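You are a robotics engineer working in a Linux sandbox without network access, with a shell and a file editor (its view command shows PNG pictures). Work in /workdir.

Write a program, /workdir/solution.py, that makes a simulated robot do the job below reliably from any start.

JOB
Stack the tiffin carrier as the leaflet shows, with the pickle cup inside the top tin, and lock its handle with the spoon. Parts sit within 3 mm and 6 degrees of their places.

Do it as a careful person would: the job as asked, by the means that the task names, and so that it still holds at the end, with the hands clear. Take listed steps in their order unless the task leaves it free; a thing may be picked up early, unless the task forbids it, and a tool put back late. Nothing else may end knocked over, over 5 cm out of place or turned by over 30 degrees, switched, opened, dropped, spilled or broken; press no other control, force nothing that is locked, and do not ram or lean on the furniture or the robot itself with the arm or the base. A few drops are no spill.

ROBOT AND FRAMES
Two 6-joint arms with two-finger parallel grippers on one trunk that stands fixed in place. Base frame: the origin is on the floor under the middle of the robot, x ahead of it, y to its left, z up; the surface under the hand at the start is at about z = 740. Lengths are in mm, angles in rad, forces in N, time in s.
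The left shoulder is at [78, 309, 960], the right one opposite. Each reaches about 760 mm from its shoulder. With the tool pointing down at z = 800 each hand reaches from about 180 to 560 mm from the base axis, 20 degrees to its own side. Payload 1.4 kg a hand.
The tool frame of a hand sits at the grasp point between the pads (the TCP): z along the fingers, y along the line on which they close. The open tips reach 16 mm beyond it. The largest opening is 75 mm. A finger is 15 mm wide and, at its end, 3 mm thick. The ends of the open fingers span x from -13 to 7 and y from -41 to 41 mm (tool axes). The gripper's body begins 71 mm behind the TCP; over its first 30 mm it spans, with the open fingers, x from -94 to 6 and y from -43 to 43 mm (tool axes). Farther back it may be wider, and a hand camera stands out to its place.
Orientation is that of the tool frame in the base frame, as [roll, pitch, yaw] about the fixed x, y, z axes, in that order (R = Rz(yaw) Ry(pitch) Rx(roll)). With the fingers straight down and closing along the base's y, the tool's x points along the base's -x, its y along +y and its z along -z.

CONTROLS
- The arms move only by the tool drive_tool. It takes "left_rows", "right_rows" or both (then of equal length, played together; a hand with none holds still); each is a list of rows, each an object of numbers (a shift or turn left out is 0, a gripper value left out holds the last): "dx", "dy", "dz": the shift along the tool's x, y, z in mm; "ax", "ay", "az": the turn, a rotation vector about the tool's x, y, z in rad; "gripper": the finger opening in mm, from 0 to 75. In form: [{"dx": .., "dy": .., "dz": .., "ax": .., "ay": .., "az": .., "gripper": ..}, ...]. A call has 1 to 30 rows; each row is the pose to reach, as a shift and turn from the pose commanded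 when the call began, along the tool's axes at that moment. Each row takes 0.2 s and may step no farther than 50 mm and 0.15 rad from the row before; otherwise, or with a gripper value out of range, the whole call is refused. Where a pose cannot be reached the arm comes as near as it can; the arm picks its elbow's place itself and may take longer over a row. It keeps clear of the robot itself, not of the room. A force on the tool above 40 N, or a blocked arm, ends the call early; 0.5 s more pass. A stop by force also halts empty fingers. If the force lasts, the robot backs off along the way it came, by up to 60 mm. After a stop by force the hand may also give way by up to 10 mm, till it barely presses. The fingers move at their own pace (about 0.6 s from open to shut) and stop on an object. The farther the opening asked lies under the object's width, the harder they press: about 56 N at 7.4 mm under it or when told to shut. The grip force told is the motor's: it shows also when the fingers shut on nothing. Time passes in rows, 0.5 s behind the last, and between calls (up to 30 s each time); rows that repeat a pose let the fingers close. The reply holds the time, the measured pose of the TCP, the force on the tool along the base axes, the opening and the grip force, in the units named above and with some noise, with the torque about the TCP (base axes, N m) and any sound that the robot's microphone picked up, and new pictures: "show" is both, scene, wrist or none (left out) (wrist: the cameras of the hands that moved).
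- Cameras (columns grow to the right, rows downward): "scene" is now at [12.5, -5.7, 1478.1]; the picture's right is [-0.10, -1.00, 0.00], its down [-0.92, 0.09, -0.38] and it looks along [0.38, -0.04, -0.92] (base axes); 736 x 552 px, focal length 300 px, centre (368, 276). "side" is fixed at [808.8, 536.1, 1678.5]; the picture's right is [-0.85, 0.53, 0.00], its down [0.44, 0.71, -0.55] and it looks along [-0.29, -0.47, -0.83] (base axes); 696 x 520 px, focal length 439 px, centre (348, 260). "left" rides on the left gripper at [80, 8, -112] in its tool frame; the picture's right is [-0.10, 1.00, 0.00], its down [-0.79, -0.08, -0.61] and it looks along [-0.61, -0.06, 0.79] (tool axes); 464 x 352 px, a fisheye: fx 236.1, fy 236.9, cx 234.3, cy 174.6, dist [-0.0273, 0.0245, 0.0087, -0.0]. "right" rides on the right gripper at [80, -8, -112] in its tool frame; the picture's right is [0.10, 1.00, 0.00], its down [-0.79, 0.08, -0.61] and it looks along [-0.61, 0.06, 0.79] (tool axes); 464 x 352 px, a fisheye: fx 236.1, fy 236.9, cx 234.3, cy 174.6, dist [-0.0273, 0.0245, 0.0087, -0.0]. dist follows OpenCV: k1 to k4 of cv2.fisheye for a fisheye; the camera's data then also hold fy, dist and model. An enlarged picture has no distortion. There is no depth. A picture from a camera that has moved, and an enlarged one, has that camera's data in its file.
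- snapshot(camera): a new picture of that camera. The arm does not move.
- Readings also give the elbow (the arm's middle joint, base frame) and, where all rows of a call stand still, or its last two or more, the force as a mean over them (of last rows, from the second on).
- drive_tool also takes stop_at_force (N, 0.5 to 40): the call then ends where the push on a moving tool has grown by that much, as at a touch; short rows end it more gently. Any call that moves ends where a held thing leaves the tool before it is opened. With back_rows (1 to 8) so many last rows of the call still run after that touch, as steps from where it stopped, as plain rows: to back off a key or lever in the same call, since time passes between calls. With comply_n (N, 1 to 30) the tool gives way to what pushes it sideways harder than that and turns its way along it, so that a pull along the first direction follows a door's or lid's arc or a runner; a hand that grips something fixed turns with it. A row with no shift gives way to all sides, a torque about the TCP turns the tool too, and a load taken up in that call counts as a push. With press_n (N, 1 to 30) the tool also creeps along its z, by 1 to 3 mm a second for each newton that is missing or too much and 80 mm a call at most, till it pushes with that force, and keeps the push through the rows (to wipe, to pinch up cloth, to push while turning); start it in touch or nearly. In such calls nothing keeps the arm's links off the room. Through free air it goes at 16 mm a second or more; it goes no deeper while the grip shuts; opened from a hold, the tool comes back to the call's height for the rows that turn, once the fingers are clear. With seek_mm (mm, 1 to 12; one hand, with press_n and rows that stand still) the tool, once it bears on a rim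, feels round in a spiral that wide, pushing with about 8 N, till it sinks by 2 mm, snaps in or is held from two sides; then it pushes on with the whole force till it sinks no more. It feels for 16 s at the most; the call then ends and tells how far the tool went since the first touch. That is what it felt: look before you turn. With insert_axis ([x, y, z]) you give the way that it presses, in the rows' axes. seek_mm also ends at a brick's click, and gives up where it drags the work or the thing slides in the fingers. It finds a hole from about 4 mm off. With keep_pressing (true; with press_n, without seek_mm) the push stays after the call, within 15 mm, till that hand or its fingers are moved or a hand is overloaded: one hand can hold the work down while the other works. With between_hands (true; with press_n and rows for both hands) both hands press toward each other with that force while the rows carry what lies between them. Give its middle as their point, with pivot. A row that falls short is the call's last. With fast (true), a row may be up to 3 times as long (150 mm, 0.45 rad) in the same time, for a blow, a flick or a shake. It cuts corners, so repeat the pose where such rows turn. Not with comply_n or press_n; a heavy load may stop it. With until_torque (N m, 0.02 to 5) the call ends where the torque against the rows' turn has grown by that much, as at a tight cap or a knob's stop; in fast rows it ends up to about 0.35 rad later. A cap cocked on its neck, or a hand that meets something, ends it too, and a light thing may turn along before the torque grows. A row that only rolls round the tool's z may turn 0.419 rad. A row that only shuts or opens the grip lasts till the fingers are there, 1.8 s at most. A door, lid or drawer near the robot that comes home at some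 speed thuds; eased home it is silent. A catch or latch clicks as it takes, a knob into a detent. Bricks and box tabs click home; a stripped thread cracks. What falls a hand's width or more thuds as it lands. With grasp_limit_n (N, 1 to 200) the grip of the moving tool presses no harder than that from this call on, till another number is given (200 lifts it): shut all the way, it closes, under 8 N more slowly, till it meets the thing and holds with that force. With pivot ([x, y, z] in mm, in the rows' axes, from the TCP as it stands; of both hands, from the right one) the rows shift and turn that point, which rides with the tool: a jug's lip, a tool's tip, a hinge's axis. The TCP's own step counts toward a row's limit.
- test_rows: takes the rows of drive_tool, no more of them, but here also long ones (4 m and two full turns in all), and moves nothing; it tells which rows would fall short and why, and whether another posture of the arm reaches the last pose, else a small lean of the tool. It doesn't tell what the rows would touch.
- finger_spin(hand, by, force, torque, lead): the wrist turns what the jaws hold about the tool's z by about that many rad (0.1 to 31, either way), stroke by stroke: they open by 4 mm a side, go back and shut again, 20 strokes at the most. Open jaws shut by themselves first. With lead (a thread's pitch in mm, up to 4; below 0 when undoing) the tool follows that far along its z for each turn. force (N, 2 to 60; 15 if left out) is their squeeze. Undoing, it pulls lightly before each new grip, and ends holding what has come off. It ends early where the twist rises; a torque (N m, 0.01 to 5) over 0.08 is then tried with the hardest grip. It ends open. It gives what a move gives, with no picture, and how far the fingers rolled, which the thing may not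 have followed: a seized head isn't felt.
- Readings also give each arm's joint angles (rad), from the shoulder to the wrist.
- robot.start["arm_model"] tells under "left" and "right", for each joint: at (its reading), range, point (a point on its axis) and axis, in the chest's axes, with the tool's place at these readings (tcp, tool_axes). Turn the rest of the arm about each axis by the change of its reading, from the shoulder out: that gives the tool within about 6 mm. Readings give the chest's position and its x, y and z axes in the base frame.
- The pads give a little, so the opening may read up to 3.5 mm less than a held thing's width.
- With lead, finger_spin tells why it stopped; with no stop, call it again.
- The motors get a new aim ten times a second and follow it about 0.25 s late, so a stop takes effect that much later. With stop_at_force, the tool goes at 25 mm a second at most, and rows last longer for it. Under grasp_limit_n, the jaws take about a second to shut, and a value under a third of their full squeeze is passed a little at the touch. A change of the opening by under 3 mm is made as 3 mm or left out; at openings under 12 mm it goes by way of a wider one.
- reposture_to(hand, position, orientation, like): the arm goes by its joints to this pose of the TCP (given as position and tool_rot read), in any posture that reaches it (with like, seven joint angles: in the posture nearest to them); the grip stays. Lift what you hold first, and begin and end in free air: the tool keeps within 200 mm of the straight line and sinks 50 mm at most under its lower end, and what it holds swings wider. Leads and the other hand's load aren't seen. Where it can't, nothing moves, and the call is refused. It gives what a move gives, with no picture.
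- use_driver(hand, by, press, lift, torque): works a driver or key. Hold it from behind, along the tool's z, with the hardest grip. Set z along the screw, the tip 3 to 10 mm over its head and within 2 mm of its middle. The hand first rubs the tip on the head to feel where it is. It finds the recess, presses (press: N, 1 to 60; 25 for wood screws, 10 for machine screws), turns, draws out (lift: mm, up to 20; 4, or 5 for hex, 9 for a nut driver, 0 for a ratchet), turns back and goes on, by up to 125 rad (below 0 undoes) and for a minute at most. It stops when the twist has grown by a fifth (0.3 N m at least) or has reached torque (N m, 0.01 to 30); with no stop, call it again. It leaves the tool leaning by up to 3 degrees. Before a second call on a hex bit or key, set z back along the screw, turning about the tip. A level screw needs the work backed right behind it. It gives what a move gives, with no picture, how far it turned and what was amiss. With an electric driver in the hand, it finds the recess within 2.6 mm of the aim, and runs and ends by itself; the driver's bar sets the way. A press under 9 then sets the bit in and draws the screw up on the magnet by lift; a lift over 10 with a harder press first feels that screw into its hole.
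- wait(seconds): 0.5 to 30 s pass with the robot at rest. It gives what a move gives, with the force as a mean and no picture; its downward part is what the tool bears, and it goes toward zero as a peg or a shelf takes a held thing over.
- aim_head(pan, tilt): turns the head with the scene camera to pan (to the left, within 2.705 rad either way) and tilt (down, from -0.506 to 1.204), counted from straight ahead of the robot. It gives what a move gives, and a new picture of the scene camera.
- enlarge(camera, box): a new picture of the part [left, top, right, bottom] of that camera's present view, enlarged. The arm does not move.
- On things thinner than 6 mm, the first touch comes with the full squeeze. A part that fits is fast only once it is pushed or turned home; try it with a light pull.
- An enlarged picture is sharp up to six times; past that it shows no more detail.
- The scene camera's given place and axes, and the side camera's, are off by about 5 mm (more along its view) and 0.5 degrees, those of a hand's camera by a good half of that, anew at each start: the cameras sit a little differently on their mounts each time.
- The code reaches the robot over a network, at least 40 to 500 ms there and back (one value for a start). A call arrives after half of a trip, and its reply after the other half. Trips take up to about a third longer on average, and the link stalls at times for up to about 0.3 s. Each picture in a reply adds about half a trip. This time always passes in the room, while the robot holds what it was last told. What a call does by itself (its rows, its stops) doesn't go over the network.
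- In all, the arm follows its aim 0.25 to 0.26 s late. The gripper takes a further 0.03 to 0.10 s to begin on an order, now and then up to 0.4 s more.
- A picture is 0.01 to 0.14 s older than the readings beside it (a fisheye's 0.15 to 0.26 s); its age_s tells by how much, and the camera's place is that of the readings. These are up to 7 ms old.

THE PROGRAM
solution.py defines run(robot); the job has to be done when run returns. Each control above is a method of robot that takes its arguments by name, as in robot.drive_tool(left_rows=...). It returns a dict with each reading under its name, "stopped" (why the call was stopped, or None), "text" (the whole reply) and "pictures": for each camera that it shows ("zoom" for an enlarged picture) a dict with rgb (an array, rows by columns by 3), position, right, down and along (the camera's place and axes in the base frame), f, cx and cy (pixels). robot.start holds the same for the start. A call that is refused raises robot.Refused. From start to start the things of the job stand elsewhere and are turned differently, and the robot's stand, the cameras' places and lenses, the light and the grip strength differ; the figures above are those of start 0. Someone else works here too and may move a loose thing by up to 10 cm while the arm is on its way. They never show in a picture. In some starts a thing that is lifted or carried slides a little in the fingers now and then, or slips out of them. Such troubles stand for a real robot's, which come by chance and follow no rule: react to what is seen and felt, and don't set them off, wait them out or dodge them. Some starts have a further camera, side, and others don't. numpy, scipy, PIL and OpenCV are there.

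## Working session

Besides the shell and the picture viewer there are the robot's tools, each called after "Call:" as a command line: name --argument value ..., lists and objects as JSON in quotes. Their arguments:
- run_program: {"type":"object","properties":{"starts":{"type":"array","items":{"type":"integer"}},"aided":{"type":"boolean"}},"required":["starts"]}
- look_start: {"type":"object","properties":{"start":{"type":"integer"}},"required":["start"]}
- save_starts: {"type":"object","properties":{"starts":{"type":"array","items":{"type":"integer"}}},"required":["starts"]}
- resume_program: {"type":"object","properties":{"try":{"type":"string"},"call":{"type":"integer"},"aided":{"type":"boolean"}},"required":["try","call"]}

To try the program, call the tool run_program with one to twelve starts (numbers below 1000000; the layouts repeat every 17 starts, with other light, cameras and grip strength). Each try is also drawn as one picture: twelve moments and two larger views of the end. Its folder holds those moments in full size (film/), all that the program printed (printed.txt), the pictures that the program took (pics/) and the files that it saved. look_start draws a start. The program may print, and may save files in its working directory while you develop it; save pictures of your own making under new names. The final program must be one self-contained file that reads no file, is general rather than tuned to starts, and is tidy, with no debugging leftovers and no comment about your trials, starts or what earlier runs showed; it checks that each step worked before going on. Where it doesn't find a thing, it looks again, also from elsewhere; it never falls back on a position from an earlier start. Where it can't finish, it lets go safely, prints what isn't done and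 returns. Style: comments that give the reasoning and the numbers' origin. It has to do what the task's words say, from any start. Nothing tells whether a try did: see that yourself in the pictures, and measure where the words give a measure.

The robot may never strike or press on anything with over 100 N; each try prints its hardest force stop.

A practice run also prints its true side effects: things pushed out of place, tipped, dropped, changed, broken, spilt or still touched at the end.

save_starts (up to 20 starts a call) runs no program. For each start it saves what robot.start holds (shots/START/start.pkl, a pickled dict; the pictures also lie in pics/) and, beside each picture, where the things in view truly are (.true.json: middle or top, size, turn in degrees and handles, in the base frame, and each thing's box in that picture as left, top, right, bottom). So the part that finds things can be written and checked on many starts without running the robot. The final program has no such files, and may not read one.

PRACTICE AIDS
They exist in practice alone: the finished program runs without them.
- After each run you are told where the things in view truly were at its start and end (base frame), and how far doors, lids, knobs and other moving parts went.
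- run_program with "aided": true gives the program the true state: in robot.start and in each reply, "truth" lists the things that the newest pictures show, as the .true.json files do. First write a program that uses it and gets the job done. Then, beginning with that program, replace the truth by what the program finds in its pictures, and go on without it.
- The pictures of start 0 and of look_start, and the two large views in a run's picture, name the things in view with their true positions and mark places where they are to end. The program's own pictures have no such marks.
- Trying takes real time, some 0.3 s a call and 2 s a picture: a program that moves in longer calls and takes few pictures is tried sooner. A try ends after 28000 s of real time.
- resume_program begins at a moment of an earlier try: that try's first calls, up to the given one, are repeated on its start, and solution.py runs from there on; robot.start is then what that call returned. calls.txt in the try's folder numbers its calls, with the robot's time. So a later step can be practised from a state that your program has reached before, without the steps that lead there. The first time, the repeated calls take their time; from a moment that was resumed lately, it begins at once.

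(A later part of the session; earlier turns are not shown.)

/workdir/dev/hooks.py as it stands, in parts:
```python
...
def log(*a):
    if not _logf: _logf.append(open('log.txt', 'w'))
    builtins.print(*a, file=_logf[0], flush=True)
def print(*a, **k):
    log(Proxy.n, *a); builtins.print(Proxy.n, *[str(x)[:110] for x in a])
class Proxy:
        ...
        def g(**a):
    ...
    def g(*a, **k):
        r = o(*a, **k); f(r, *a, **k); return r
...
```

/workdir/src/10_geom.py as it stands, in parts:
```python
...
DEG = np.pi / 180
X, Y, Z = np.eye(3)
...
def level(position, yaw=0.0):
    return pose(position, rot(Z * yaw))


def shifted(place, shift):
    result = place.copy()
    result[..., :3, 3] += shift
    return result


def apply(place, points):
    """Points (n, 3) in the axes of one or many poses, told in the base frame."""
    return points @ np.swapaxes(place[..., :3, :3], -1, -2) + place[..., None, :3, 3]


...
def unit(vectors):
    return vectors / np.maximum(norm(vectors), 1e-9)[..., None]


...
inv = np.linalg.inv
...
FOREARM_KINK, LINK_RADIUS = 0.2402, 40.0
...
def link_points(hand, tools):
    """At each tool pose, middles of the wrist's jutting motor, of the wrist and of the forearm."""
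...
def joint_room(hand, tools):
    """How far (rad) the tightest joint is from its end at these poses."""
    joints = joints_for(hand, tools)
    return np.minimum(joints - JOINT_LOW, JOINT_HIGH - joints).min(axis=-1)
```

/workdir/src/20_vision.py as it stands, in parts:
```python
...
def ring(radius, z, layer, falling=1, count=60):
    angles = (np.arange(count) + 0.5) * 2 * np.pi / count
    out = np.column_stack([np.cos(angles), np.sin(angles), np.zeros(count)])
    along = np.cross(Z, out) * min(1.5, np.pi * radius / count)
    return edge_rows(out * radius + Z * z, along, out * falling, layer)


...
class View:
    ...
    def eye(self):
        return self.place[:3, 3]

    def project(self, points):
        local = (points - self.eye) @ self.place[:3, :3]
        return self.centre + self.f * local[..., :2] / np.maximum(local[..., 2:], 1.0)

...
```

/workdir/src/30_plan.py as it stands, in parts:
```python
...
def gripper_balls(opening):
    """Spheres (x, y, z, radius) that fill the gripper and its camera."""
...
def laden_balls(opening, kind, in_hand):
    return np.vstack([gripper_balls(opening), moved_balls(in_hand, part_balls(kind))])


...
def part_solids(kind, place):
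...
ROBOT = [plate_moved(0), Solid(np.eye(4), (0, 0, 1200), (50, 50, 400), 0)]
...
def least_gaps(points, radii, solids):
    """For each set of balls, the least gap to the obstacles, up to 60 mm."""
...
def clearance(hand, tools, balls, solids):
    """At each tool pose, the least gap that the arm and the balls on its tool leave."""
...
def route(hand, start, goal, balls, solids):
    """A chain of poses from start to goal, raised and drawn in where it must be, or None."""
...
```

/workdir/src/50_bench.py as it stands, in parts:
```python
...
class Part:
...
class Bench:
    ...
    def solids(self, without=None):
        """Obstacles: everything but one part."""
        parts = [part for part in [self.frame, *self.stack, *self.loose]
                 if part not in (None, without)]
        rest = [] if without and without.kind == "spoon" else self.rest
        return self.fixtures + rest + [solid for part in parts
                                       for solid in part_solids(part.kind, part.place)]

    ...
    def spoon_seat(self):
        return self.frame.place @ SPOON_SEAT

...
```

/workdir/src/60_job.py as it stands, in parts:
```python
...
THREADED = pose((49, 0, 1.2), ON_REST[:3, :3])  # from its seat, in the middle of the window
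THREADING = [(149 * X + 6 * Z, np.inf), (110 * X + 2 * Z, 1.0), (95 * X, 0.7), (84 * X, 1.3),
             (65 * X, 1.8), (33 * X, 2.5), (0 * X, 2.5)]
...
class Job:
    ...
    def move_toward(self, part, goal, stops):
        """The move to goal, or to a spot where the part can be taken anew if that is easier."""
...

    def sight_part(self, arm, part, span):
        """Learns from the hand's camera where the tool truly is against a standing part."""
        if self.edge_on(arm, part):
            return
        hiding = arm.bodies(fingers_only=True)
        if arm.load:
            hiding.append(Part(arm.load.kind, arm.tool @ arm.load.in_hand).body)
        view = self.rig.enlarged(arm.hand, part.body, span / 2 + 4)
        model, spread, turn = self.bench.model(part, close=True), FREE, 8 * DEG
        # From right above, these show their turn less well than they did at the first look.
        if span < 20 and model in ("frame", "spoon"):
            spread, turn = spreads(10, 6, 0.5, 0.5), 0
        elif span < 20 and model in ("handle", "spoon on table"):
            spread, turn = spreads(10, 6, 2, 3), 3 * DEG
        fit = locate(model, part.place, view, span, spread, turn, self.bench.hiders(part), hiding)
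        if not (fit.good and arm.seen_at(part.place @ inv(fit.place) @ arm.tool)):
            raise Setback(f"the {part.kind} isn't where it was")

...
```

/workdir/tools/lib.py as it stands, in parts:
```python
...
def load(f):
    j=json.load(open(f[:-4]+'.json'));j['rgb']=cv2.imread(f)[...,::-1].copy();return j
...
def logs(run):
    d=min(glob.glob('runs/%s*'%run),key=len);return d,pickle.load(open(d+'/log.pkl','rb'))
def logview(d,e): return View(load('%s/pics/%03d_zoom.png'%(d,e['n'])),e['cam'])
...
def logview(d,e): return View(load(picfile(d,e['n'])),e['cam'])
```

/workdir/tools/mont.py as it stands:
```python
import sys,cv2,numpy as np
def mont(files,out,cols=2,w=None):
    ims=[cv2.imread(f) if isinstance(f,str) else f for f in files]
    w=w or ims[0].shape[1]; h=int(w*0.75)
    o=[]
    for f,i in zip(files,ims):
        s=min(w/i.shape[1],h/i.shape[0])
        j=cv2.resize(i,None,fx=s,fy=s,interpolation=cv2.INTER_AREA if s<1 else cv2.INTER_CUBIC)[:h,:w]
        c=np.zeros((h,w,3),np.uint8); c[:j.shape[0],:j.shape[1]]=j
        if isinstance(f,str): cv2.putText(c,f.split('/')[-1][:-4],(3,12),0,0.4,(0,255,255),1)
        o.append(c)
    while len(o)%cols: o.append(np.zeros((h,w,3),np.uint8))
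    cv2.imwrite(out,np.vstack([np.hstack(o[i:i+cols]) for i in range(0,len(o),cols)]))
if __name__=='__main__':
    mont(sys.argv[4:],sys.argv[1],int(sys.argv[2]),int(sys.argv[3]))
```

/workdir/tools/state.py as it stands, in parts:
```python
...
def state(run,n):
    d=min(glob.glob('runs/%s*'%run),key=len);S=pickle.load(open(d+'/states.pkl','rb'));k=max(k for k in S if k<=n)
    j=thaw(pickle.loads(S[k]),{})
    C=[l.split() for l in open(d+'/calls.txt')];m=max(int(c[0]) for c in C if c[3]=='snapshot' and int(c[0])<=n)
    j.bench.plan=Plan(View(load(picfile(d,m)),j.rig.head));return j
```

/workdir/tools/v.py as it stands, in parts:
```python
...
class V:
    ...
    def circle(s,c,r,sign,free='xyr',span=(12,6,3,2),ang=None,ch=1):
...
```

View /workdir/view/a.png

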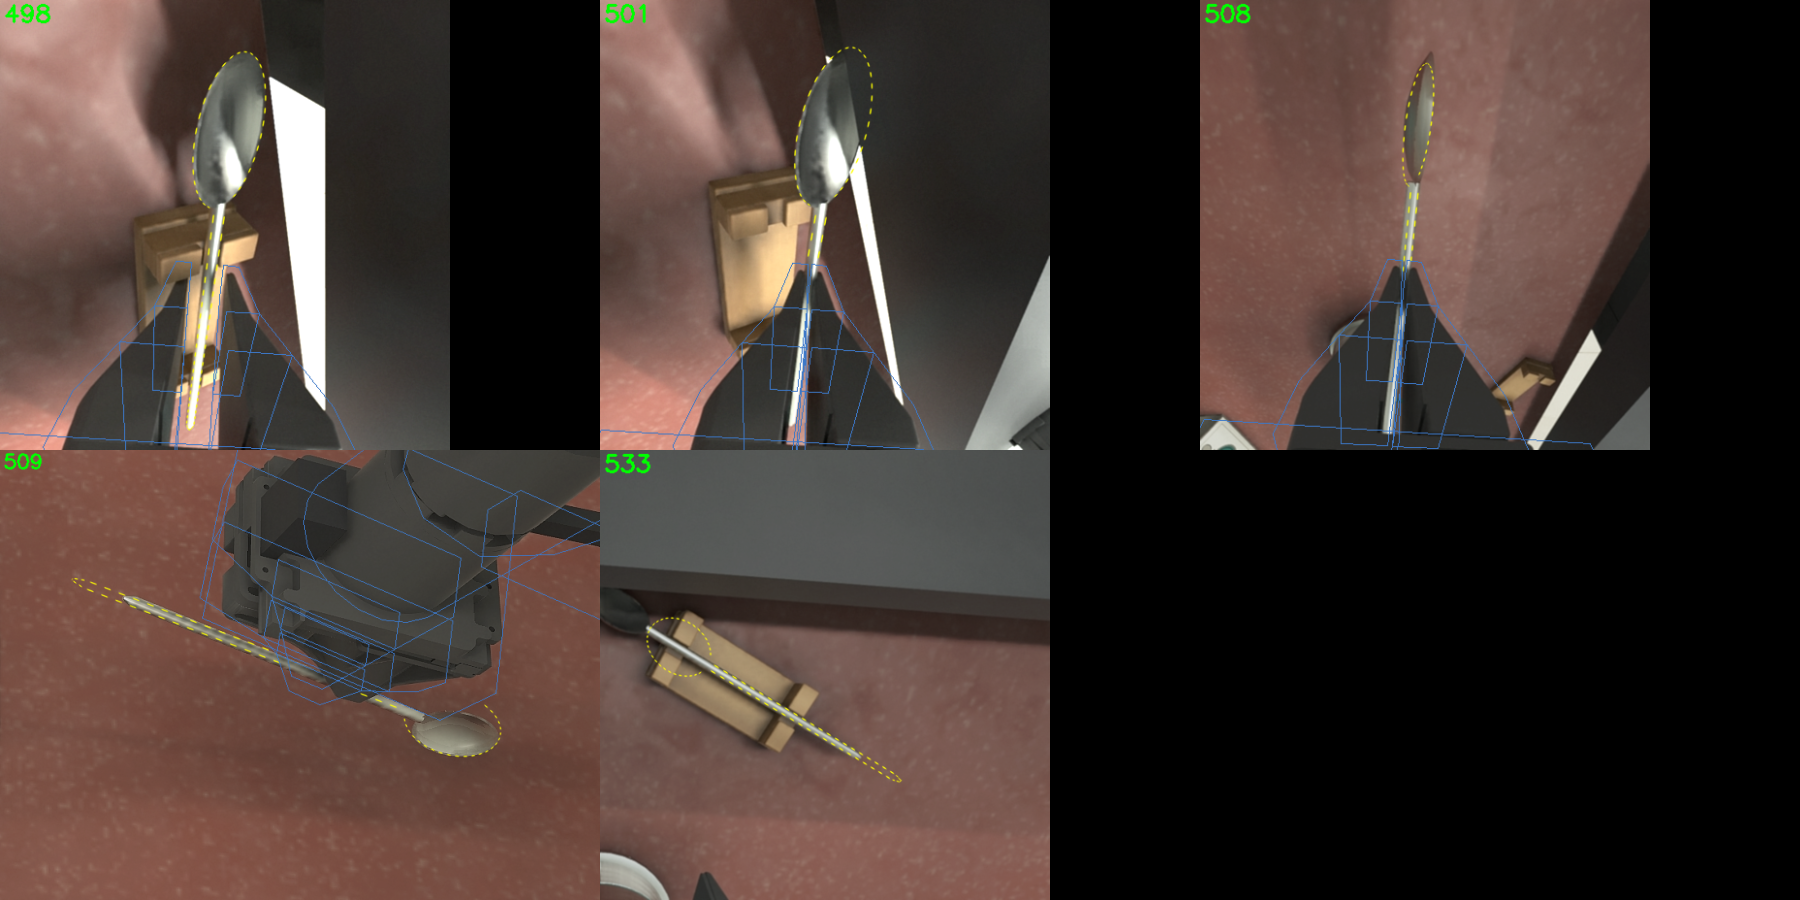

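```bash
cd /workdir; cat tools/state.py; python3 - <<'E'
exec(open('tools/lib.py').read())
d,L=logs('043_start83')
for e in L:
    if e['n'] in (485,498,501,508,509,533) and e['who']!='seen':
        T=[t for t in e['truth'] if 'spoon' in t['name']]
        print(e['n'],e['cam'][:3,3],[(t['name'],t['centre'],t['size'],t['yaw'],t['tilt']) for t in T], 'bowl',apply(e['fit'],np.array([[79,0,0],[100,0,0],[79,14,0],[79,-14,0]])).round().tolist())
E
sed -n 498,506p runs/043_start83/calls.txt | cut -c1-200
```

```text
exec(open('/workdir/tools/lib.py').read())
for f in sorted(glob.glob('src/[4-9]*.py')): exec(compile(open(f).read(),f,'exec'))
_h=open('dev/hooks.py').read();exec(_h[_h.index('def thaw'):_h.index('for _n in')])
def state(run,n):
    d=min(glob.glob('runs/%s*'%run),key=len);S=pickle.load(open(d+'/states.pkl','rb'));k=max(k for k in S if k<=n)
    j=thaw(pickle.loads(S[k]),{})
    C=[l.split() for l in open(d+'/calls.txt')];m=max(int(c[0]) for c in C if c[3]=='snapshot' and int(c[0])<=n)
    j.bench.plan=Plan(View(load(picfile(d,m)),j.rig.head));return j
485 [ 198.5  -52.3 1110.5] [('locking spoon', [203.0, 42.0, 761.0], [200.0, 28.0, 8.0], -113.0, 15), ('spoon rest', [205.0, 47.0, 752.0], [100.0, 40.0, 24.0], -113.0, 0)] bowl [[176.0, -37.0, 758.0], [167.0, -56.0, 758.0], [188.0, -42.0, 761.0], [163.0, -31.0, 755.0]]
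498 [ 213.9 -103.6  852.8] [('locking spoon', [203.0, 42.0, 761.0], [200.0, 28.0, 8.0], -113.0, 15), ('spoon rest', [205.0, 47.0, 752.0], [100.0, 40.0, 24.0], -113.0, 0)] bowl [[176.0, -37.0, 762.0], [168.0, -56.0, 762.0], [188.0, -43.0, 765.0], [164.0, -32.0, 758.0]]
501 [ 214.2 -103.6  881.3] [('locking spoon', [203.0, 42.0, 790.0], [200.0, 28.0, 8.0], -113.0, 15), ('spoon rest', [205.0, 47.0, 752.0], [100.0, 40.0, 24.0], -113.0, 0)] bowl [[175.0, -39.0, 792.0], [165.0, -58.0, 792.0], [187.0, -45.0, 795.0], [163.0, -33.0, 789.0]]
508 [ 354.  -365.8 1014.7] [('locking spoon', [356.0, -248.0, 904.0], [200.0, 28.0, 8.0], -96.0, 76), ('spoon rest', [205.0, 47.0, 752.0], [100.0, 40.0, 24.0], -113.0, 0)] bowl [[355.0, -317.0, 874.0], [354.0, -338.0, 874.0], [360.0, -316.0, 887.0], [350.0, -317.0, 861.0]]
509 [  18.6    7.  1486.1] [('locking spoon', [356.0, -248.0, 904.0], [200.0, 28.0, 8.0], -96.0, 76), ('spoon rest', [205.0, 47.0, 752.0], [100.0, 40.0, 24.0], -113.0, 0)] bowl [[341.0, -317.0, 899.0], [335.0, -338.0, 896.0], [350.0, -321.0, 908.0], [331.0, -314.0, 889.0]]
533 [ 198.9  -52.  1108.3] [('locking spoon', [203.0, 44.0, 762.0], [200.0, 28.0, 8.0], -113.0, 45), ('spoon rest', [205.0, 48.0, 752.0], [100.0, 40.0, 24.0], -114.0, 0)] bowl [[191.0, 5.0, 747.0], [182.0, -14.0, 747.0], [204.0, -0.0, 747.0], [178.0, 11.0, 747.0]]
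498 825.9 s enlarge
499 827.5 s drive_tool
500 829.6 s drive_tool
501 829.8 s enlarge
502 836.1 s drive_tool
503 837.6 s drive_tool
504 844.3 s drive_tool
505 844.5 s enlarge
506 847.3 s drive_tool
```

```bash
cd /workdir; ls shots/15/ shots/15/pics runs/043_start83 runs/043_start83/film | head -60; sed -n 1,318p src/20_vision.py
```

```text
runs/043_start83:
calls.txt
film
film.png
log.pkl
log.txt
pics
printed.txt
solution.py
states.pkl

runs/043_start83/film:
00_0s.png
01_22s.png
02_93s.png
03_151s.png
04_237s.png
05_339s.png
06_445s.png
07_581s.png
08_710s.png
09_836s.png
10_991s.png
11_1185s.png

shots/15/:
pics
start.pkl

shots/15/pics:
000_left.json
000_left.png
000_left.true.json
000_right.json
000_right.png
000_right.true.json
000_scene.json
000_scene.png
000_scene.true.json
000_side.json
000_side.png
000_side.true.json

# ------------------------------------------------------------------- parts
# Sizes measured on enlarged pictures. A part's origin is the middle of its foot, with x
# along the posts, lugs or slots; the spoon's is the middle of its axis, x toward the bowl.

TABLE = 740.0
POST_X, POST_TOP = 58.3, 177.0
SILL, WINDOW = 155.0, 7.5  # the lower edge and the side of each post's square window
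HEIGHT = {"frame": 8.0, "tin": 48.0, "lid": 20.0, "cup": 23.0, "handle": 46.0, "spoon": 7.0}
RADIUS = {"frame": 60.0, "tin": 55.0, "lid": 55.0, "cup": 23.0}
ROUND = ("lid", "cup")
SHANK_RADIUS, BOWL = 2.5, 79.0
ON_REST = pose(21 * Z, rot(15 * DEG * X))  # how the spoon lies over the table, on its rest
OFF_REST = pose(4.5 * Z, rot(-DEG * Y))

# Colour layers in which an edge is looked for; ANY takes a step either way in any of them.
PALE, TEAL, BRIGHT, BLACK, STEEL, GREY, ANY = range(7)

# An edge model is an array with a row for each sample: its point, half the stretch of edge
# that it stands for, the direction in which its layer falls, and the layer.


def edge_rows(points, along, falling, layer):
    points = np.atleast_2d(points)
    columns = [np.broadcast_to(v, points.shape) for v in (points, along, falling)]
    return np.column_stack(columns + [np.full(len(points), layer)])


def ring(radius, z, layer, falling=1, count=60):
    angles = (np.arange(count) + 0.5) * 2 * np.pi / count
    out = np.column_stack([np.cos(angles), np.sin(angles), np.zeros(count)])
    along = np.cross(Z, out) * min(1.5, np.pi * radius / count)
    return edge_rows(out * radius + Z * z, along, out * falling, layer)


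def line(a, b, falling, layer, count):
    a, b = np.asarray(a, float), np.asarray(b, float)
    shares = (np.arange(count) + 0.5) / count
    return edge_rows(a + np.outer(shares, b - a), (b - a) * 0.35 / count, falling, layer)


def toward(edges, eye):
    """For samples on an upright wall round the z axis: how squarely it faces the eye."""
    return np.sum(unit(edges[:, :2]) * unit(eye - edges[:, :3])[:, :2], axis=1)


def box_outline(middle, half, eye, layer, spacing, rounding=0.0, axes=(0, 1, 2)):
    """The edges of a box that form its outline as seen from the eye."""
    rows = [np.zeros((0, 10))]
    core = np.asarray(half, float) - rounding
    for axis, s, t in itertools.product(axes, (-1, 1), (-1, 1)):
        along, one, other = np.roll(np.eye(3), -axis, axis=0) * [[1], [s], [t]]
        centre = middle + (one + other) * core
        if ((eye - centre) @ one > 0) != ((eye - centre) @ other > 0):
            out = unit(np.cross(along, eye - centre))
            out *= np.sign(out @ (one + other))
            centre = centre + rounding * out
            count = int(2 * core[axis] / spacing)
            if count:
                rows.append(line(centre - along * core, centre + along * core, out, layer, count))
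    return np.vstack(rows)


def sight_meets_box(points, eye, middle, half):
    sight = points - eye
    sight[np.abs(sight) < 1e-9] = 1e-9
    a, b = (np.subtract(middle, half) - eye) / sight, (np.add(middle, half) - eye) / sight
    return np.minimum(a, b).max(axis=1) < np.maximum(a, b).min(axis=1)


def frame_edges(eye):
    rows = [EDGES["frame base"](eye)]
    for x in (-POST_X, POST_X):
        # The posts mirror the table, so their sides are faint; their flat tips shine.
        rows.append(box_outline(np.array([x, 0, 90]), (1.5, 7, 73), eye, ANY, 14, axes=(2,)))
        for s in (-1, 1):
            edge = x + 0.7 * s
            rows.append(line((edge, -3, POST_TOP), (edge, 3, POST_TOP), s * X, PALE, 3))
            rows.append(line((x - 0.5, 3 * s, POST_TOP), (x + 0.5, 3 * s, POST_TOP),
                             s * Y, PALE, 3))
    return np.vstack(rows)


def radius_at_rim(edges, eye):
    """How far from a tin's axis the sight to each sample passes the height of its rim."""
    sight = eye - edges[:, :3]
    share = (HEIGHT["tin"] - edges[:, 2:3]) / np.maximum(sight[:, 2:], 1)
    return norm(edges[:, :2] + share * sight[:, :2])


def tin_edges(eye):
    lugs = []
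    for s, t in itertools.product((-1, 1), repeat=2):
        lugs.append(line((56 * s, 8.2 * t, 42), (64 * s, 8.2 * t, 42), -t * Y, PALE, 3))
        lugs.append(line((56 * s, 11.2 * t, 42), (64 * s, 11.2 * t, 42), t * Y, PALE, 3))
        lugs.append(line((64 * s, 8.2 * t, 42), (64 * s, 11.2 * t, 42), s * X, PALE, 1))
    lugs = np.vstack(lugs)
    return np.vstack([ring(RADIUS["tin"], HEIGHT["tin"], PALE, count=80),
                      lugs[radius_at_rim(lugs, eye) > 56]])


def lowest_tin_edges(eye):
    """Its wall mirrors the frame's base and drowns the near rim; a dark step in its floor serves."""
    edges = tin_edges(eye)
    step = np.vstack([ring(45, 5.7, BRIGHT, count=48), ring(46.1, 6.9, BRIGHT, -1, count=48)])
    return np.vstack([edges[(edges[:, 2] < HEIGHT["tin"]) | (toward(edges, eye) < 0.1)],
                      step[radius_at_rim(step, eye) < 51.5]])


def lid_edges(eye):
    """The flange's top: against what lies behind it on the far side, else against shade."""
    far, near = ring(55.1, 20, TEAL), ring(55.2, 20, BRIGHT)
    inner, knob = ring(49.4, 20, BRIGHT, falling=-1, count=40), ring(10, 14.3, BRIGHT, count=16)
    return np.vstack([far[toward(far, eye) < 0.08], near[toward(near, eye) >= 0.08],
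                      inner[toward(inner, eye) < -0.1], knob[toward(knob, eye) > 0.1]])


def seated_lid_edges(eye):
    """From low down, the tin's bright rim outshines the flange's top; its foot shows better."""
    far, near = ring(55.1, 20, TEAL), ring(55, 17.7, TEAL)
    inner, knob = ring(49.4, 20, BRIGHT, falling=-1, count=48), ring(10, 14.3, BRIGHT, count=16)
    return np.vstack([far[toward(far, eye) < 0], near[toward(near, eye) >= 0],
                      inner, knob[toward(knob, eye) > 0.1]])


def handle_edges(eye):
    boxes = [((0, 0, 2.5), (55, 13.8, 2.5), 0.5), ((0, 0, 2.5), (8.8, 31.9, 2.5), 0.5),
             ((0, 0, 41.5), (8.8, 31.8, 4.5), 3.2)]
    for s in (-1, 1):
        boxes += [((65.85 * s, 0, 2.5), (4.85, 13.8, 2.5), 0.5),
                  ((0, 28.2 * s, 21), (8.8, 3.5, 17), 1.5)]
        boxes += [((58 * s, 10.9 * t, 2.5), (3, 2.9, 2.5), 0.5) for t in (-1, 1)]
    edges = np.vstack([box_outline(np.array(middle), half, eye, BLACK, 4.2, rounding)
                       for middle, half, rounding in boxes])
    beside = edges[:, :3] + 1.6 * edges[:, 6:9]
    covered = [sight_meets_box(beside, eye, middle, half) for middle, half, _ in boxes]
    edges = edges[~np.any(covered, axis=0)]
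    # Only the arch's short ends tell the roll, so they weigh more.
    ends = edges[(np.abs(edges[:, 1]) > 25) & (edges[:, 3] != 0)]
    return np.vstack([edges, ends, ends])


def finger_edges(_):
    """The outline of the wide-open fingertips in their own hand's camera, in tool axes."""
    rows = []
    for s in (-1, 1):
        rows += [line((5, 38.2 * s, 16), (5, 40.4 * s, 16), Z, BLACK, 4),
                 line((5, 40.7 * s, 15), (5, 45.3 * s, -10), s * Y, BLACK, 8),
                 line((4, 37.75 * s, 16), (-7, 37.9 * s, 16), Z, BLACK, 3),
                 line((-10, 37.9 * s, 14), (-33.6, 37.9 * s, -20), -X, BLACK, 12)]
    return np.vstack(rows)


def shank_edges(eye):
    rise = np.arctan2(eye[2], eye[1])
    across = np.array([0, -np.sin(rise), np.cos(rise)])
    rows = [line(-100 * X - 0.4 * across, -100 * X + 0.4 * across, -X, STEEL, 2)]
    for s in (-1, 1):
        side = np.vstack([line((-100, 0.7, 0), (-94, SHANK_RADIUS, 0), s * across, STEEL, 2),
                          line((-94, SHANK_RADIUS, 0), (56, SHANK_RADIUS, 0), s * across, STEEL, 22)])
        # The shank is a mirror. Seen squarely, it is grey only where it throws the sight above
        # the horizon; seen lengthwise, it is grey from side to side.
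        lengthwise = np.abs(unit(eye - side[:, :3])[:, 0]) ** 3
        share = s * lengthwise + (1 - lengthwise) * np.sin((s + 1) * np.pi / 4 - rise / 2)
        for column in (1, 4):
            side[:, column:column + 2] = np.outer(side[:, column] * share, across[1:])
        rows.append(side)
    return np.vstack(rows)


def spoon_edges(eye):
    bowl = ring(1, 0.3, STEEL, count=36)
    bowl[:, :6] *= [21, 14, 1, 14, 9, 0]
    bowl[:, 0] += BOWL
    return np.vstack([shank_edges(eye), bowl[bowl[:, 0] > 59.5]])


def lying_spoon_edges(eye):
    """From close by, the top of the bowl's rim shows. Only the tip tells the pitch, so it weighs more."""
    edges = spoon_edges(eye)
    edges[edges[:, 0] > 59.5, 2] = 1.2
    edges[:, 9] = GREY
    return np.vstack([edges, edges[:2], edges[:2]])


# A model's name begins with its part's kind.
EDGES = {"frame": frame_edges, "frame base": lambda _: ring(RADIUS["frame"], HEIGHT["frame"], PALE),
         "tin": tin_edges, "tin on frame": lowest_tin_edges,
         "lid": lid_edges, "lid in tin": seated_lid_edges,
         "cup": lambda _: ring(RADIUS["cup"], HEIGHT["cup"], PALE, count=48),
         "cup in tin": lambda _: ring(RADIUS["cup"], HEIGHT["cup"], BRIGHT, falling=-1, count=48),
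         "handle": handle_edges, "spoon": spoon_edges, "spoon shank": shank_edges,
         "spoon on table": lying_spoon_edges, "fingers": finger_edges}

# ------------------------------------------------------------------ vision


def camera_place(picture):
    axes = np.column_stack([picture["right"], picture["down"], picture["along"]])
    return pose(picture["position"], Rotation.from_matrix(axes).as_matrix())


TABLE_COLOUR = np.array([100, 70, 64])  # a dull red, as the cameras show it on average


def is_table(rgb):
    r, g, b = np.moveaxis(rgb, -1, 0)
    return (g < 0.8 * r) & (g < 1.33 * b)


class View:
    """A picture without distortion, its camera's pose, and its colour layers."""

    def __init__(self, picture, place):
        self.place, self.f = place, picture["f"]
        self.centre = np.array([picture["cx"], picture["cy"]]) - 0.5
        rgb = picture["rgb"].astype(np.float32)
        self.size = np.array(rgb.shape[1::-1])
        # Exposure differs between cameras, so the table's red is brought to 100.
        table = rgb[::4, ::4][is_table(rgb[::4, ::4])]
        self.table_colour = np.median(table, axis=0) if len(table) > 200 else TABLE_COLOUR
        rgb *= 100 / np.clip(self.table_colour[0], 60, 170)
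        self.rgb = rgb
        r, g, b = np.moveaxis(rgb, -1, 0)
        light = np.maximum(r, g)
        tint = np.abs(r - g) / (light + 10)  # tells a black part from its shadow
        # A mirror may be white or nearly black, but it is greyer than table, wood and lids.
        # STEEL also counts its brightness, to tell it from the handle and the fingers.
        tinge = np.abs(r - (g + b) / 2) / (light + 10)
        self.layers = np.dstack([1.3 * (g - 0.67 * r), 0.7 * (g - r), g, -0.35 * light - 100 * tint,
                                 25 * np.log(light + 10) - 130 * tinge, -150 * tinge])

    @property
    def eye(self):
        return self.place[:3, 3]

    def project(self, points):
        local = (points - self.eye) @ self.place[:3, :3]
        return self.centre + self.f * local[..., :2] / np.maximum(local[..., 2:], 1.0)

    def scale_at(self, point):
        """Pixels per millimetre."""
        return self.f / max((point - self.eye) @ self.place[:3, 2], 30.0)

    def shows_wood(self, points):
        """Wood is yellower than the table: its green is a fifth stronger against its blue."""
        _, g, b = np.median(sample(self.rgb, self.project(points)), axis=0) / self.table_colour
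        return g > 1.09 * b

    def covered(self, pixels, bodies):
        """Which pixels lie outside the picture or within the outline of a convex body."""
        hidden = np.any((pixels < 2) | (pixels > self.size - 3), axis=1)
        for body in bodies:
            hidden |= inside_hull(pixels, self.project(body))
        return hidden


def inside_hull(points, corners):
    hull = cv2.convexHull(corners.astype(np.float32))[:, 0]
    sides, offsets = np.roll(hull, -1, axis=0) - hull, points[:, None] - hull
    return np.all(sides[:, 0] * offsets[..., 1] >= sides[:, 1] * offsets[..., 0], axis=1)


def sample(image, pixels):
    flat = pixels.reshape(pixels.shape[0], -1, 2).astype(np.float32)
    values = cv2.remap(image, flat, None, cv2.INTER_LINEAR, borderMode=cv2.BORDER_REPLICATE)
    return values.reshape(pixels.shape[:-1] + image.shape[2:])


class Drawn:
    """The edges of a part at a pose as a view would show them, less what bodies hide."""

    def __init__(self, kind, place, view, bodies=()):
        edges = EDGES[kind]((view.eye - place[:3, 3]) @ place[:3, :3])
        self.total = len(edges)
        edges = edges[~view.covered(view.project(apply(place, edges[:, :3])), bodies)]
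        self.points, self.layer = apply(place, edges[:, :3]), edges[:, 9].astype(int)
        self.pixels = view.project(self.points)
        self.along = view.project(self.points + edges[:, 3:6] @ place[:3, :3].T) - self.pixels
        falling = view.project(self.points + 0.1 * edges[:, 6:9] @ place[:3, :3].T) - self.pixels
        normal = unit(self.along[:, ::-1] * [1, -1])
        self.normal = normal * np.sign(np.sum(normal * falling, axis=1))[:, None]


def find_steps(view, drawn, reach):
    """Offset (px) and height of the likeliest step across each sample; height 0 if none."""
    pitch, blur = 0.5, 0.9
    kernel = np.arange(-5, 6) * pitch
    kernel = -kernel * np.exp(-0.5 * (kernel / blur) ** 2)
    kernel /= kernel[kernel > 0].sum()
    count = int(reach / pitch) + 7
    offsets = np.arange(-count, count + 1) * pitch
    pixels = (drawn.pixels[:, None, None] + offsets[:, None] * drawn.normal[:, None, None]
              + np.linspace(-1, 1, 7)[:, None, None] * drawn.along[:, None, None])
    profile = sample(view.layers, pixels).mean(axis=1)
    fall = np.lib.stride_tricks.sliding_window_view(profile, len(kernel), axis=1) @ kernel
    fall = np.dstack([fall, 1.5 * norm(fall[..., :STEEL])])
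    rows = np.arange(len(fall))
    fall, offsets = fall[rows, :, drawn.layer], offsets[6:-6]
    before, here, after = fall[:, :-2], fall[:, 1:-1], fall[:, 2:]
    peaks = np.where((here >= before) & (here > after) & (here > 6), here, 0)
    best = np.argmax(np.sqrt(peaks) * np.exp(-0.5 * (offsets / reach) ** 2), axis=1)
    a, b, c = before[rows, best], here[rows, best], after[rows, best]
    fraction = np.clip(0.5 * (c - a) / np.maximum(2 * b - a - c, 1e-6), -0.5, 0.5)
    return offsets[best] + pitch * fraction, peaks[rows, best]


class Fit:
    """A fitted pose; of the samples in view, `share` lie on a step, and `seen` of them all."""

    def __init__(self, place, hits=0.0, shown=1, total=1):
        self.place, self.share, self.seen = place, hits / max(shown, 1), hits / total

    @property
    def good(self):
        return self.share > 0.5 and self.seen > 0.22
```

```bash
cd /workdir; python3 - <<'E'
exec(open('tools/lib.py').read())
d,L=logs('043_start83')
ims=[]
for n in (489,493,498,501,508,533):
    e=[e for e in L if e['n']==n and e['who']!='seen'][0]
    v=logview(d,e)
    if e['who']=='sight_part': v.place=e['guess']@inv(e['fit'])@v.place
    im=np.clip((v.rgb[...,::-1]/200)**.6*255,0,255).astype(np.uint8).copy()
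    for (x,z),c in (((150,850),(0,255,0)),((150,785),(0,255,255)),((150,740),(255,0,0))):
        P=np.array([(x,y,z) for y in range(-150,200,6)],float)
        for p,q in zip(v.project(P),P):
            if (q-v.eye)@v.place[:3,2]>10: cv2.circle(im,tuple(np.rint(p).astype(int).tolist()),1,c,-1)
    cv2.putText(im,'%d %s'%(n,v.eye.round()),(5,15),0,.5,(0,255,0))
    ims.append(cv2.resize(im,(560,560)))
cv2.imwrite('view/a.png',np.vstack([np.hstack(ims[:3]),np.hstack(ims[3:])]))
E
```

```text
(no output)
```

View /workdir/view/a.png

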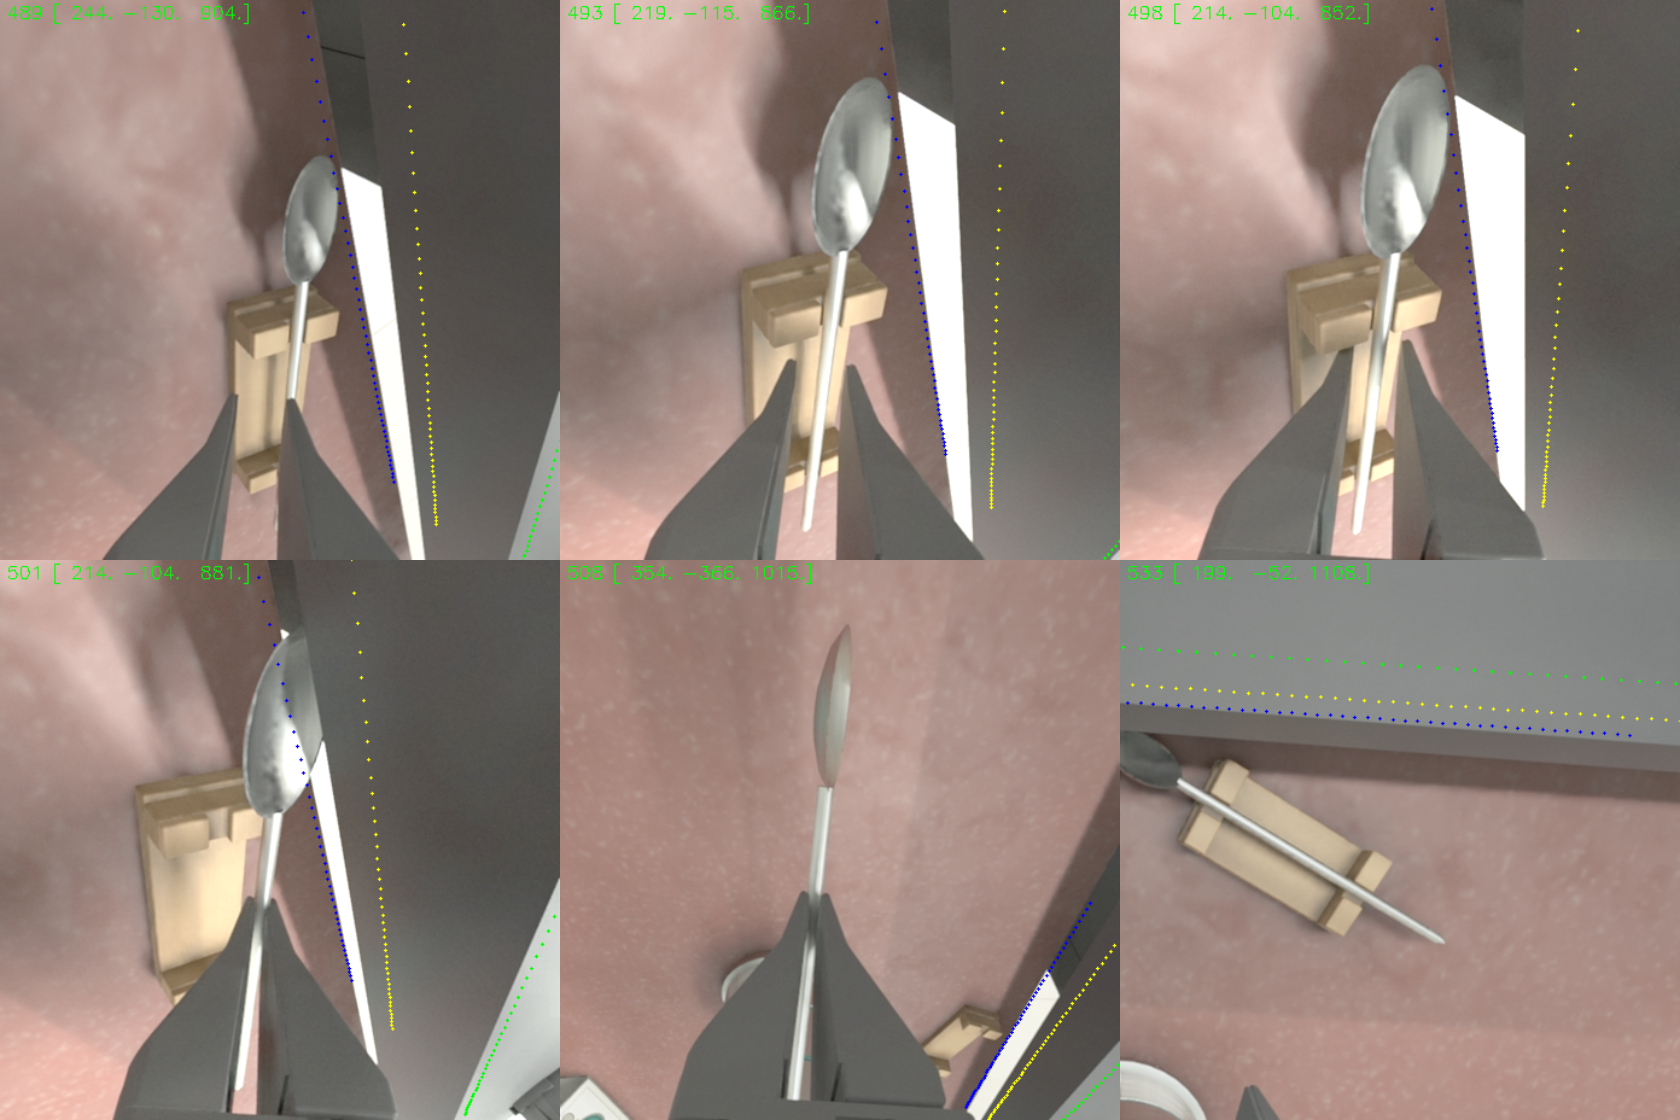

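```bash
cd /workdir; python3 - <<'E'
exec(open('tools/lib.py').read())
d,L=logs('043_start83')
V={}
for n in (489,493,498,501,508,533):
    e=[e for e in L if e['n']==n and e['who']!='seen'][0]
    v=logview(d,e)
    if e['who']=='sight_part': v.place=e['guess']@inv(e['fit'])@v.place
    V[n]=v
def tri(obs):
    A=[];b=[]
    for n,p in obs:
        v=V[n];p=np.array(p)*464/560
        r=v.place[:3,:3]@np.r_[(p-v.centre)/v.f,1];nrm=unit(np.array([r[2],-r[0]]))
        A.append(nrm);b.append(nrm@v.eye[[0,2]])
    s=np.linalg.lstsq(np.array(A),np.array(b),rcond=None)[0];print(s,np.array(A)@s-b)
tri([(489,(380,186)),(489,(422,540)),(498,(405,134)),(498,(405,500)),(501,(324,180)),(501,(376,500)),(508,(498,435)),(533,(280,191))])
tri([(533,(280,164)),(501,(455,560)),(501,(560,318)),(489,(510,560)),(489,(560,390))])
tri([(489,(341,167)),(498,(335,95)),(501,(310,215)),(508,(487,410))])
for l in range(17):
    import json
    for f in glob.glob('shots/%d/pics/*.true.json'%l):
        T=json.load(open(f));T=T if isinstance(T,list) else T.get('things')
        s=[t for t in T if t['name']=='locking spoon']
        if s:
            t=s[0];c=t.get('centre') or t.get('middle');y=t['yaw']*DEG
            P=apply(level(c,y),ring(1,0,0)[:,:3]*[21,14,1]+[79,0,0]);tip=apply(level(c,y),-100*X[None])[0]
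            print(l,c,t['yaw'],'bowl min x %.0f tip x %.0f'%(P[:,0].min(),tip[0]));break
E
```

```text
[167.5 791.5] [-0.9 -0.3 -1.4  0.2 -1.1  1.2  2.3  0.1]
[166.6 855.5] [-0.1  0.1 -1.   1.2 -0.3]
[138.6 724.1] [-1.3 -1.   1.2  1.2]
0 [313.0, 73.0, 761.0] -101.0 bowl min x 284 tip x 332
1 [207.0, 123.0, 761.0] -98.0 bowl min x 182 tip x 221
2 [261.0, 136.0, 761.0] -90.0 bowl min x 247 tip x 261
3 [244.0, 38.0, 761.0] -95.0 bowl min x 223 tip x 253
4 [198.0, -99.0, 761.0] -88.0 bowl min x 187 tip x 195
5 [292.0, 59.0, 761.0] -93.0 bowl min x 274 tip x 297
6 [196.0, 1.0, 761.0] -105.0 bowl min x 161 tip x 222
7 [293.0, 0.0, 761.0] -80.0 bowl min x 292 tip x 276
8 [181.0, 210.0, 761.0] -90.0 bowl min x 167 tip x 181
9 [209.0, 99.0, 761.0] -94.0 bowl min x 189 tip x 216
10 [194.0, -52.0, 761.0] -75.0 bowl min x 200 tip x 168
11 [257.0, 147.0, 761.0] -96.0 bowl min x 235 tip x 267
12 [202.0, 190.0, 761.0] -98.0 bowl min x 177 tip x 216
13 [188.0, 3.0, 761.0] -93.0 bowl min x 170 tip x 193
14 [294.0, 103.0, 761.0] -90.0 bowl min x 280 tip x 294
15 [203.0, 42.0, 761.0] -113.0 bowl min x 157 tip x 242
16 [215.0, -43.0, 761.0] -92.0 bowl min x 198 tip x 218
```

```bash
cd /workdir; cat > tools/t_lift.py <<'E'
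exec(open('/workdir/tools/state.py').read())
import re
for run in sys.argv[1:]:
    d,L=logs(run)
    n=[int(l.split()[1]) for l in open(d+'/log.txt') if l.startswith('TAKE') and 'spoon' in l][0]
    e=[e for e in L if e['who']=='sight_part' and e['n']>n][0]
    j=state(run,n);b=j.bench;sp=Part('spoon',e['guess']);b.loose=[sp]
    m=j.move_toward(sp,b.spoon_seat()@THREADED,THREADING);g=m.grasp;T=sp.place@g.tool
    stack=[s for p in [b.frame,*b.stack] for s in part_solids(p.kind,p.place)]
    rim=np.pad(np.vstack([ring(1,0,0,count=16)[:,:3]*[21,14,1]+[79,0,0],[(-100,0,0)]]),((0,0),(0,1)))
    print(run,'site',b.frame.place[:2,3],'tool z',T[:3,2]*100,'lean',g.family[1]/DEG,'cost %.1f'%m.cost)
    for s in ((0,0,0),(0,0,12),(0,0,30),(0,0,80),(10,0,20),(20,0,20),(20,0,30),(20,0,80),(30,0,30)):
        t=shifted(T,np.array(s))[None]
        print('   ',s,'plate %.0f stack %.0f spoon %.0f room %.2f'%(clearance('right',t,gripper_balls(4),ROBOT[:1])[0],min(least_gaps(apply(t,gripper_balls(4)[:,:3]),gripper_balls(4)[:,3],stack)[0],least_gaps(link_points('right',t),LINK_RADIUS,stack)[0]),least_gaps(apply(t@inv(g.tool),rim[:,:3]),rim[:,3],ROBOT[:1])[0],joint_room('right',t)[0]))
    balls=laden_balls(4,'spoon',inv(g.tool));ch=route('right',shifted(T,m.lift),shifted(m.goal@g.tool,m.stops[0][0]),balls,b.solids(sp))
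    print('    route: spoon-plate %.0f stack %.0f'%(least_gaps(apply(ch@inv(g.tool),rim[:,:3]),rim[:,3],ROBOT[:1]).min(),least_gaps(apply(ch,balls[:,:3]),balls[:,3],stack).min()),(ch[::4,:3,3]-T[:3,3]).round().astype(int).tolist()[:6])
E
python3 tools/t_lift.py 043_start83 043_start91 043_start76 043_start81 043_start78 043_start80 2>&1 | cut -c1-200
```

```text
043_start83 site [382.1 -30.2] tool z [-38.1  35.7 -85.3] lean 10.0 cost 5.0
    (0, 0, 0) plate 22 stack 9 spoon 24 room 0.99
    (0, 0, 12) plate 24 stack 18 spoon 13 room 0.98
    (0, 0, 30) plate 30 stack 26 spoon -2 room 0.92
    (0, 0, 80) plate 30 stack 47 spoon -2 room 0.75
    (10, 0, 20) plate 37 stack 13 spoon 11 room 0.93
    (20, 0, 20) plate 46 stack 3 spoon 20 room 0.90
    (20, 0, 30) plate 50 stack 8 spoon 18 room 0.86
    (20, 0, 80) plate 50 stack 31 spoon 18 room 0.70
    (30, 0, 30) plate 59 stack -1 spoon 28 room 0.83
    route: spoon-plate -2 stack 32 [[0, 0, 30], [0, 0, 75], [0, 0, 121], [8, -13, 144], [35, -63, 147], [56, -112, 151]]
043_start91 site [371.5 -30.1] tool z [-19.9  23.6 -95.1] lean 10.0 cost 5.6
    (0, 0, 0) plate 8 stack 43 spoon 26 room 0.97
    (0, 0, 12) plate 10 stack 46 spoon 14 room 0.98
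    (0, 0, 30) plate 20 stack 52 spoon 1 room 0.97
    (0, 0, 80) plate 23 stack 60 spoon 1 room 0.79
    (10, 0, 20) plate 22 stack 40 spoon 13 room 0.99
    (20, 0, 20) plate 31 stack 32 spoon 22 room 0.97
    (20, 0, 30) plate 36 stack 33 spoon 21 room 0.94
    (20, 0, 80) plate 43 stack 48 spoon 21 room 0.75
    (30, 0, 30) plate 45 stack 24 spoon 31 room 0.92
    route: spoon-plate 1 stack 19 [[0, 0, 30], [24, -27, 61], [44, -56, 92], [60, -86, 123], [73, -117, 154], [80, -140, 177]]
043_start76 site [354.6   0.2] tool z [-43.1  50.2 -75. ] lean 29.999999999999996 cost 3.2
    (0, 0, 0) plate 31 stack 55 spoon 33 room 0.80
    (0, 0, 12) plate 26 stack 55 spoon 23 room 0.80
    (0, 0, 30) plate 24 stack 55 spoon 17 room 0.78
    (0, 0, 80) plate 24 stack 57 spoon 17 room 0.71
    (10, 0, 20) plate 34 stack 45 spoon 28 room 0.75
    (20, 0, 20) plate 44 stack 36 spoon 38 room 0.70
    (20, 0, 30) plate 44 stack 36 spoon 37 room 0.69
    (20, 0, 80) plate 44 stack 39 spoon 37 room 0.61
    (30, 0, 30) plate 54 stack 27 spoon 47 room 0.63
    route: spoon-plate 17 stack 25 [[0, 0, 30], [18, -23, 66], [35, -47, 103], [50, -71, 139], [62, -96, 175], [73, -121, 212]]
043_start81 site [342.3  70.9] tool z [-30.4  50.4 -80.9] lean 29.999999999999996 cost 3.8
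    (0, 0, 0) plate 13 stack 28 spoon 40 room 0.73
    (0, 0, 12) plate 13 stack 33 spoon 28 room 0.73
    (0, 0, 30) plate 13 stack 37 spoon 12 room 0.74
    (0, 0, 80) plate 18 stack 50 spoon 8 room 0.81
    (10, 0, 20) plate 23 stack 27 spoon 26 room 0.77
    (20, 0, 20) plate 33 stack 20 spoon 34 room 0.81
    (20, 0, 30) plate 33 stack 23 spoon 29 room 0.82
    (20, 0, 80) plate 38 stack 40 spoon 28 room 0.88
    (30, 0, 30) plate 43 stack 17 spoon 39 room 0.85
    route: spoon-plate 12 stack 37 [[0, 0, 30], [29, -33, 50], [53, -70, 70], [71, -109, 89], [80, -140, 104], [119, -142, 120]]
043_start78 site [363.8   1.2] tool z [-34.1  42.9 -83.7] lean 29.999999999999996 cost 3.2
    (0, 0, 0) plate 20 stack 23 spoon 24 room 0.69
    (0, 0, 12) plate 22 stack 28 spoon 13 room 0.70
    (0, 0, 30) plate 27 stack 35 spoon 5 room 0.72
    (0, 0, 80) plate 27 stack 60 spoon 5 room 0.81
    (10, 0, 20) plate 33 stack 23 spoon 15 room 0.75
    (20, 0, 20) plate 43 stack 14 spoon 25 room 0.78
    (20, 0, 30) plate 46 stack 22 spoon 25 room 0.80
    (20, 0, 80) plate 47 stack 55 spoon 25 room 0.80
    (30, 0, 30) plate 55 stack 15 spoon 35 room 0.83
    route: spoon-plate 5 stack 40 [[0, 0, 30], [29, -32, 45], [53, -69, 61], [71, -108, 76], [80, -140, 88], [114, -149, 112]]
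043_start80 site [351.7  -0.8] tool z [-41.5  40.7 -81.4] lean 20.0 cost 2.4
    (0, 0, 0) plate 31 stack 54 spoon 29 room 0.75
    (0, 0, 12) plate 26 stack 55 spoon 18 room 0.74
    (0, 0, 30) plate 24 stack 55 spoon 9 room 0.72
    (0, 0, 80) plate 24 stack 60 spoon 9 room 0.61
    (10, 0, 20) plate 34 stack 46 spoon 20 room 0.69
    (20, 0, 20) plate 44 stack 36 spoon 30 room 0.63
    (20, 0, 30) plate 44 stack 36 spoon 29 room 0.62
    (20, 0, 80) plate 44 stack 48 spoon 29 room 0.53
    (30, 0, 30) plate 54 stack 27 spoon 39 room 0.57
    route: spoon-plate 9 stack 34 [[0, 0, 30], [20, -25, 64], [38, -52, 98], [53, -78, 132], [67, -106, 166], [78, -133, 200]]
```

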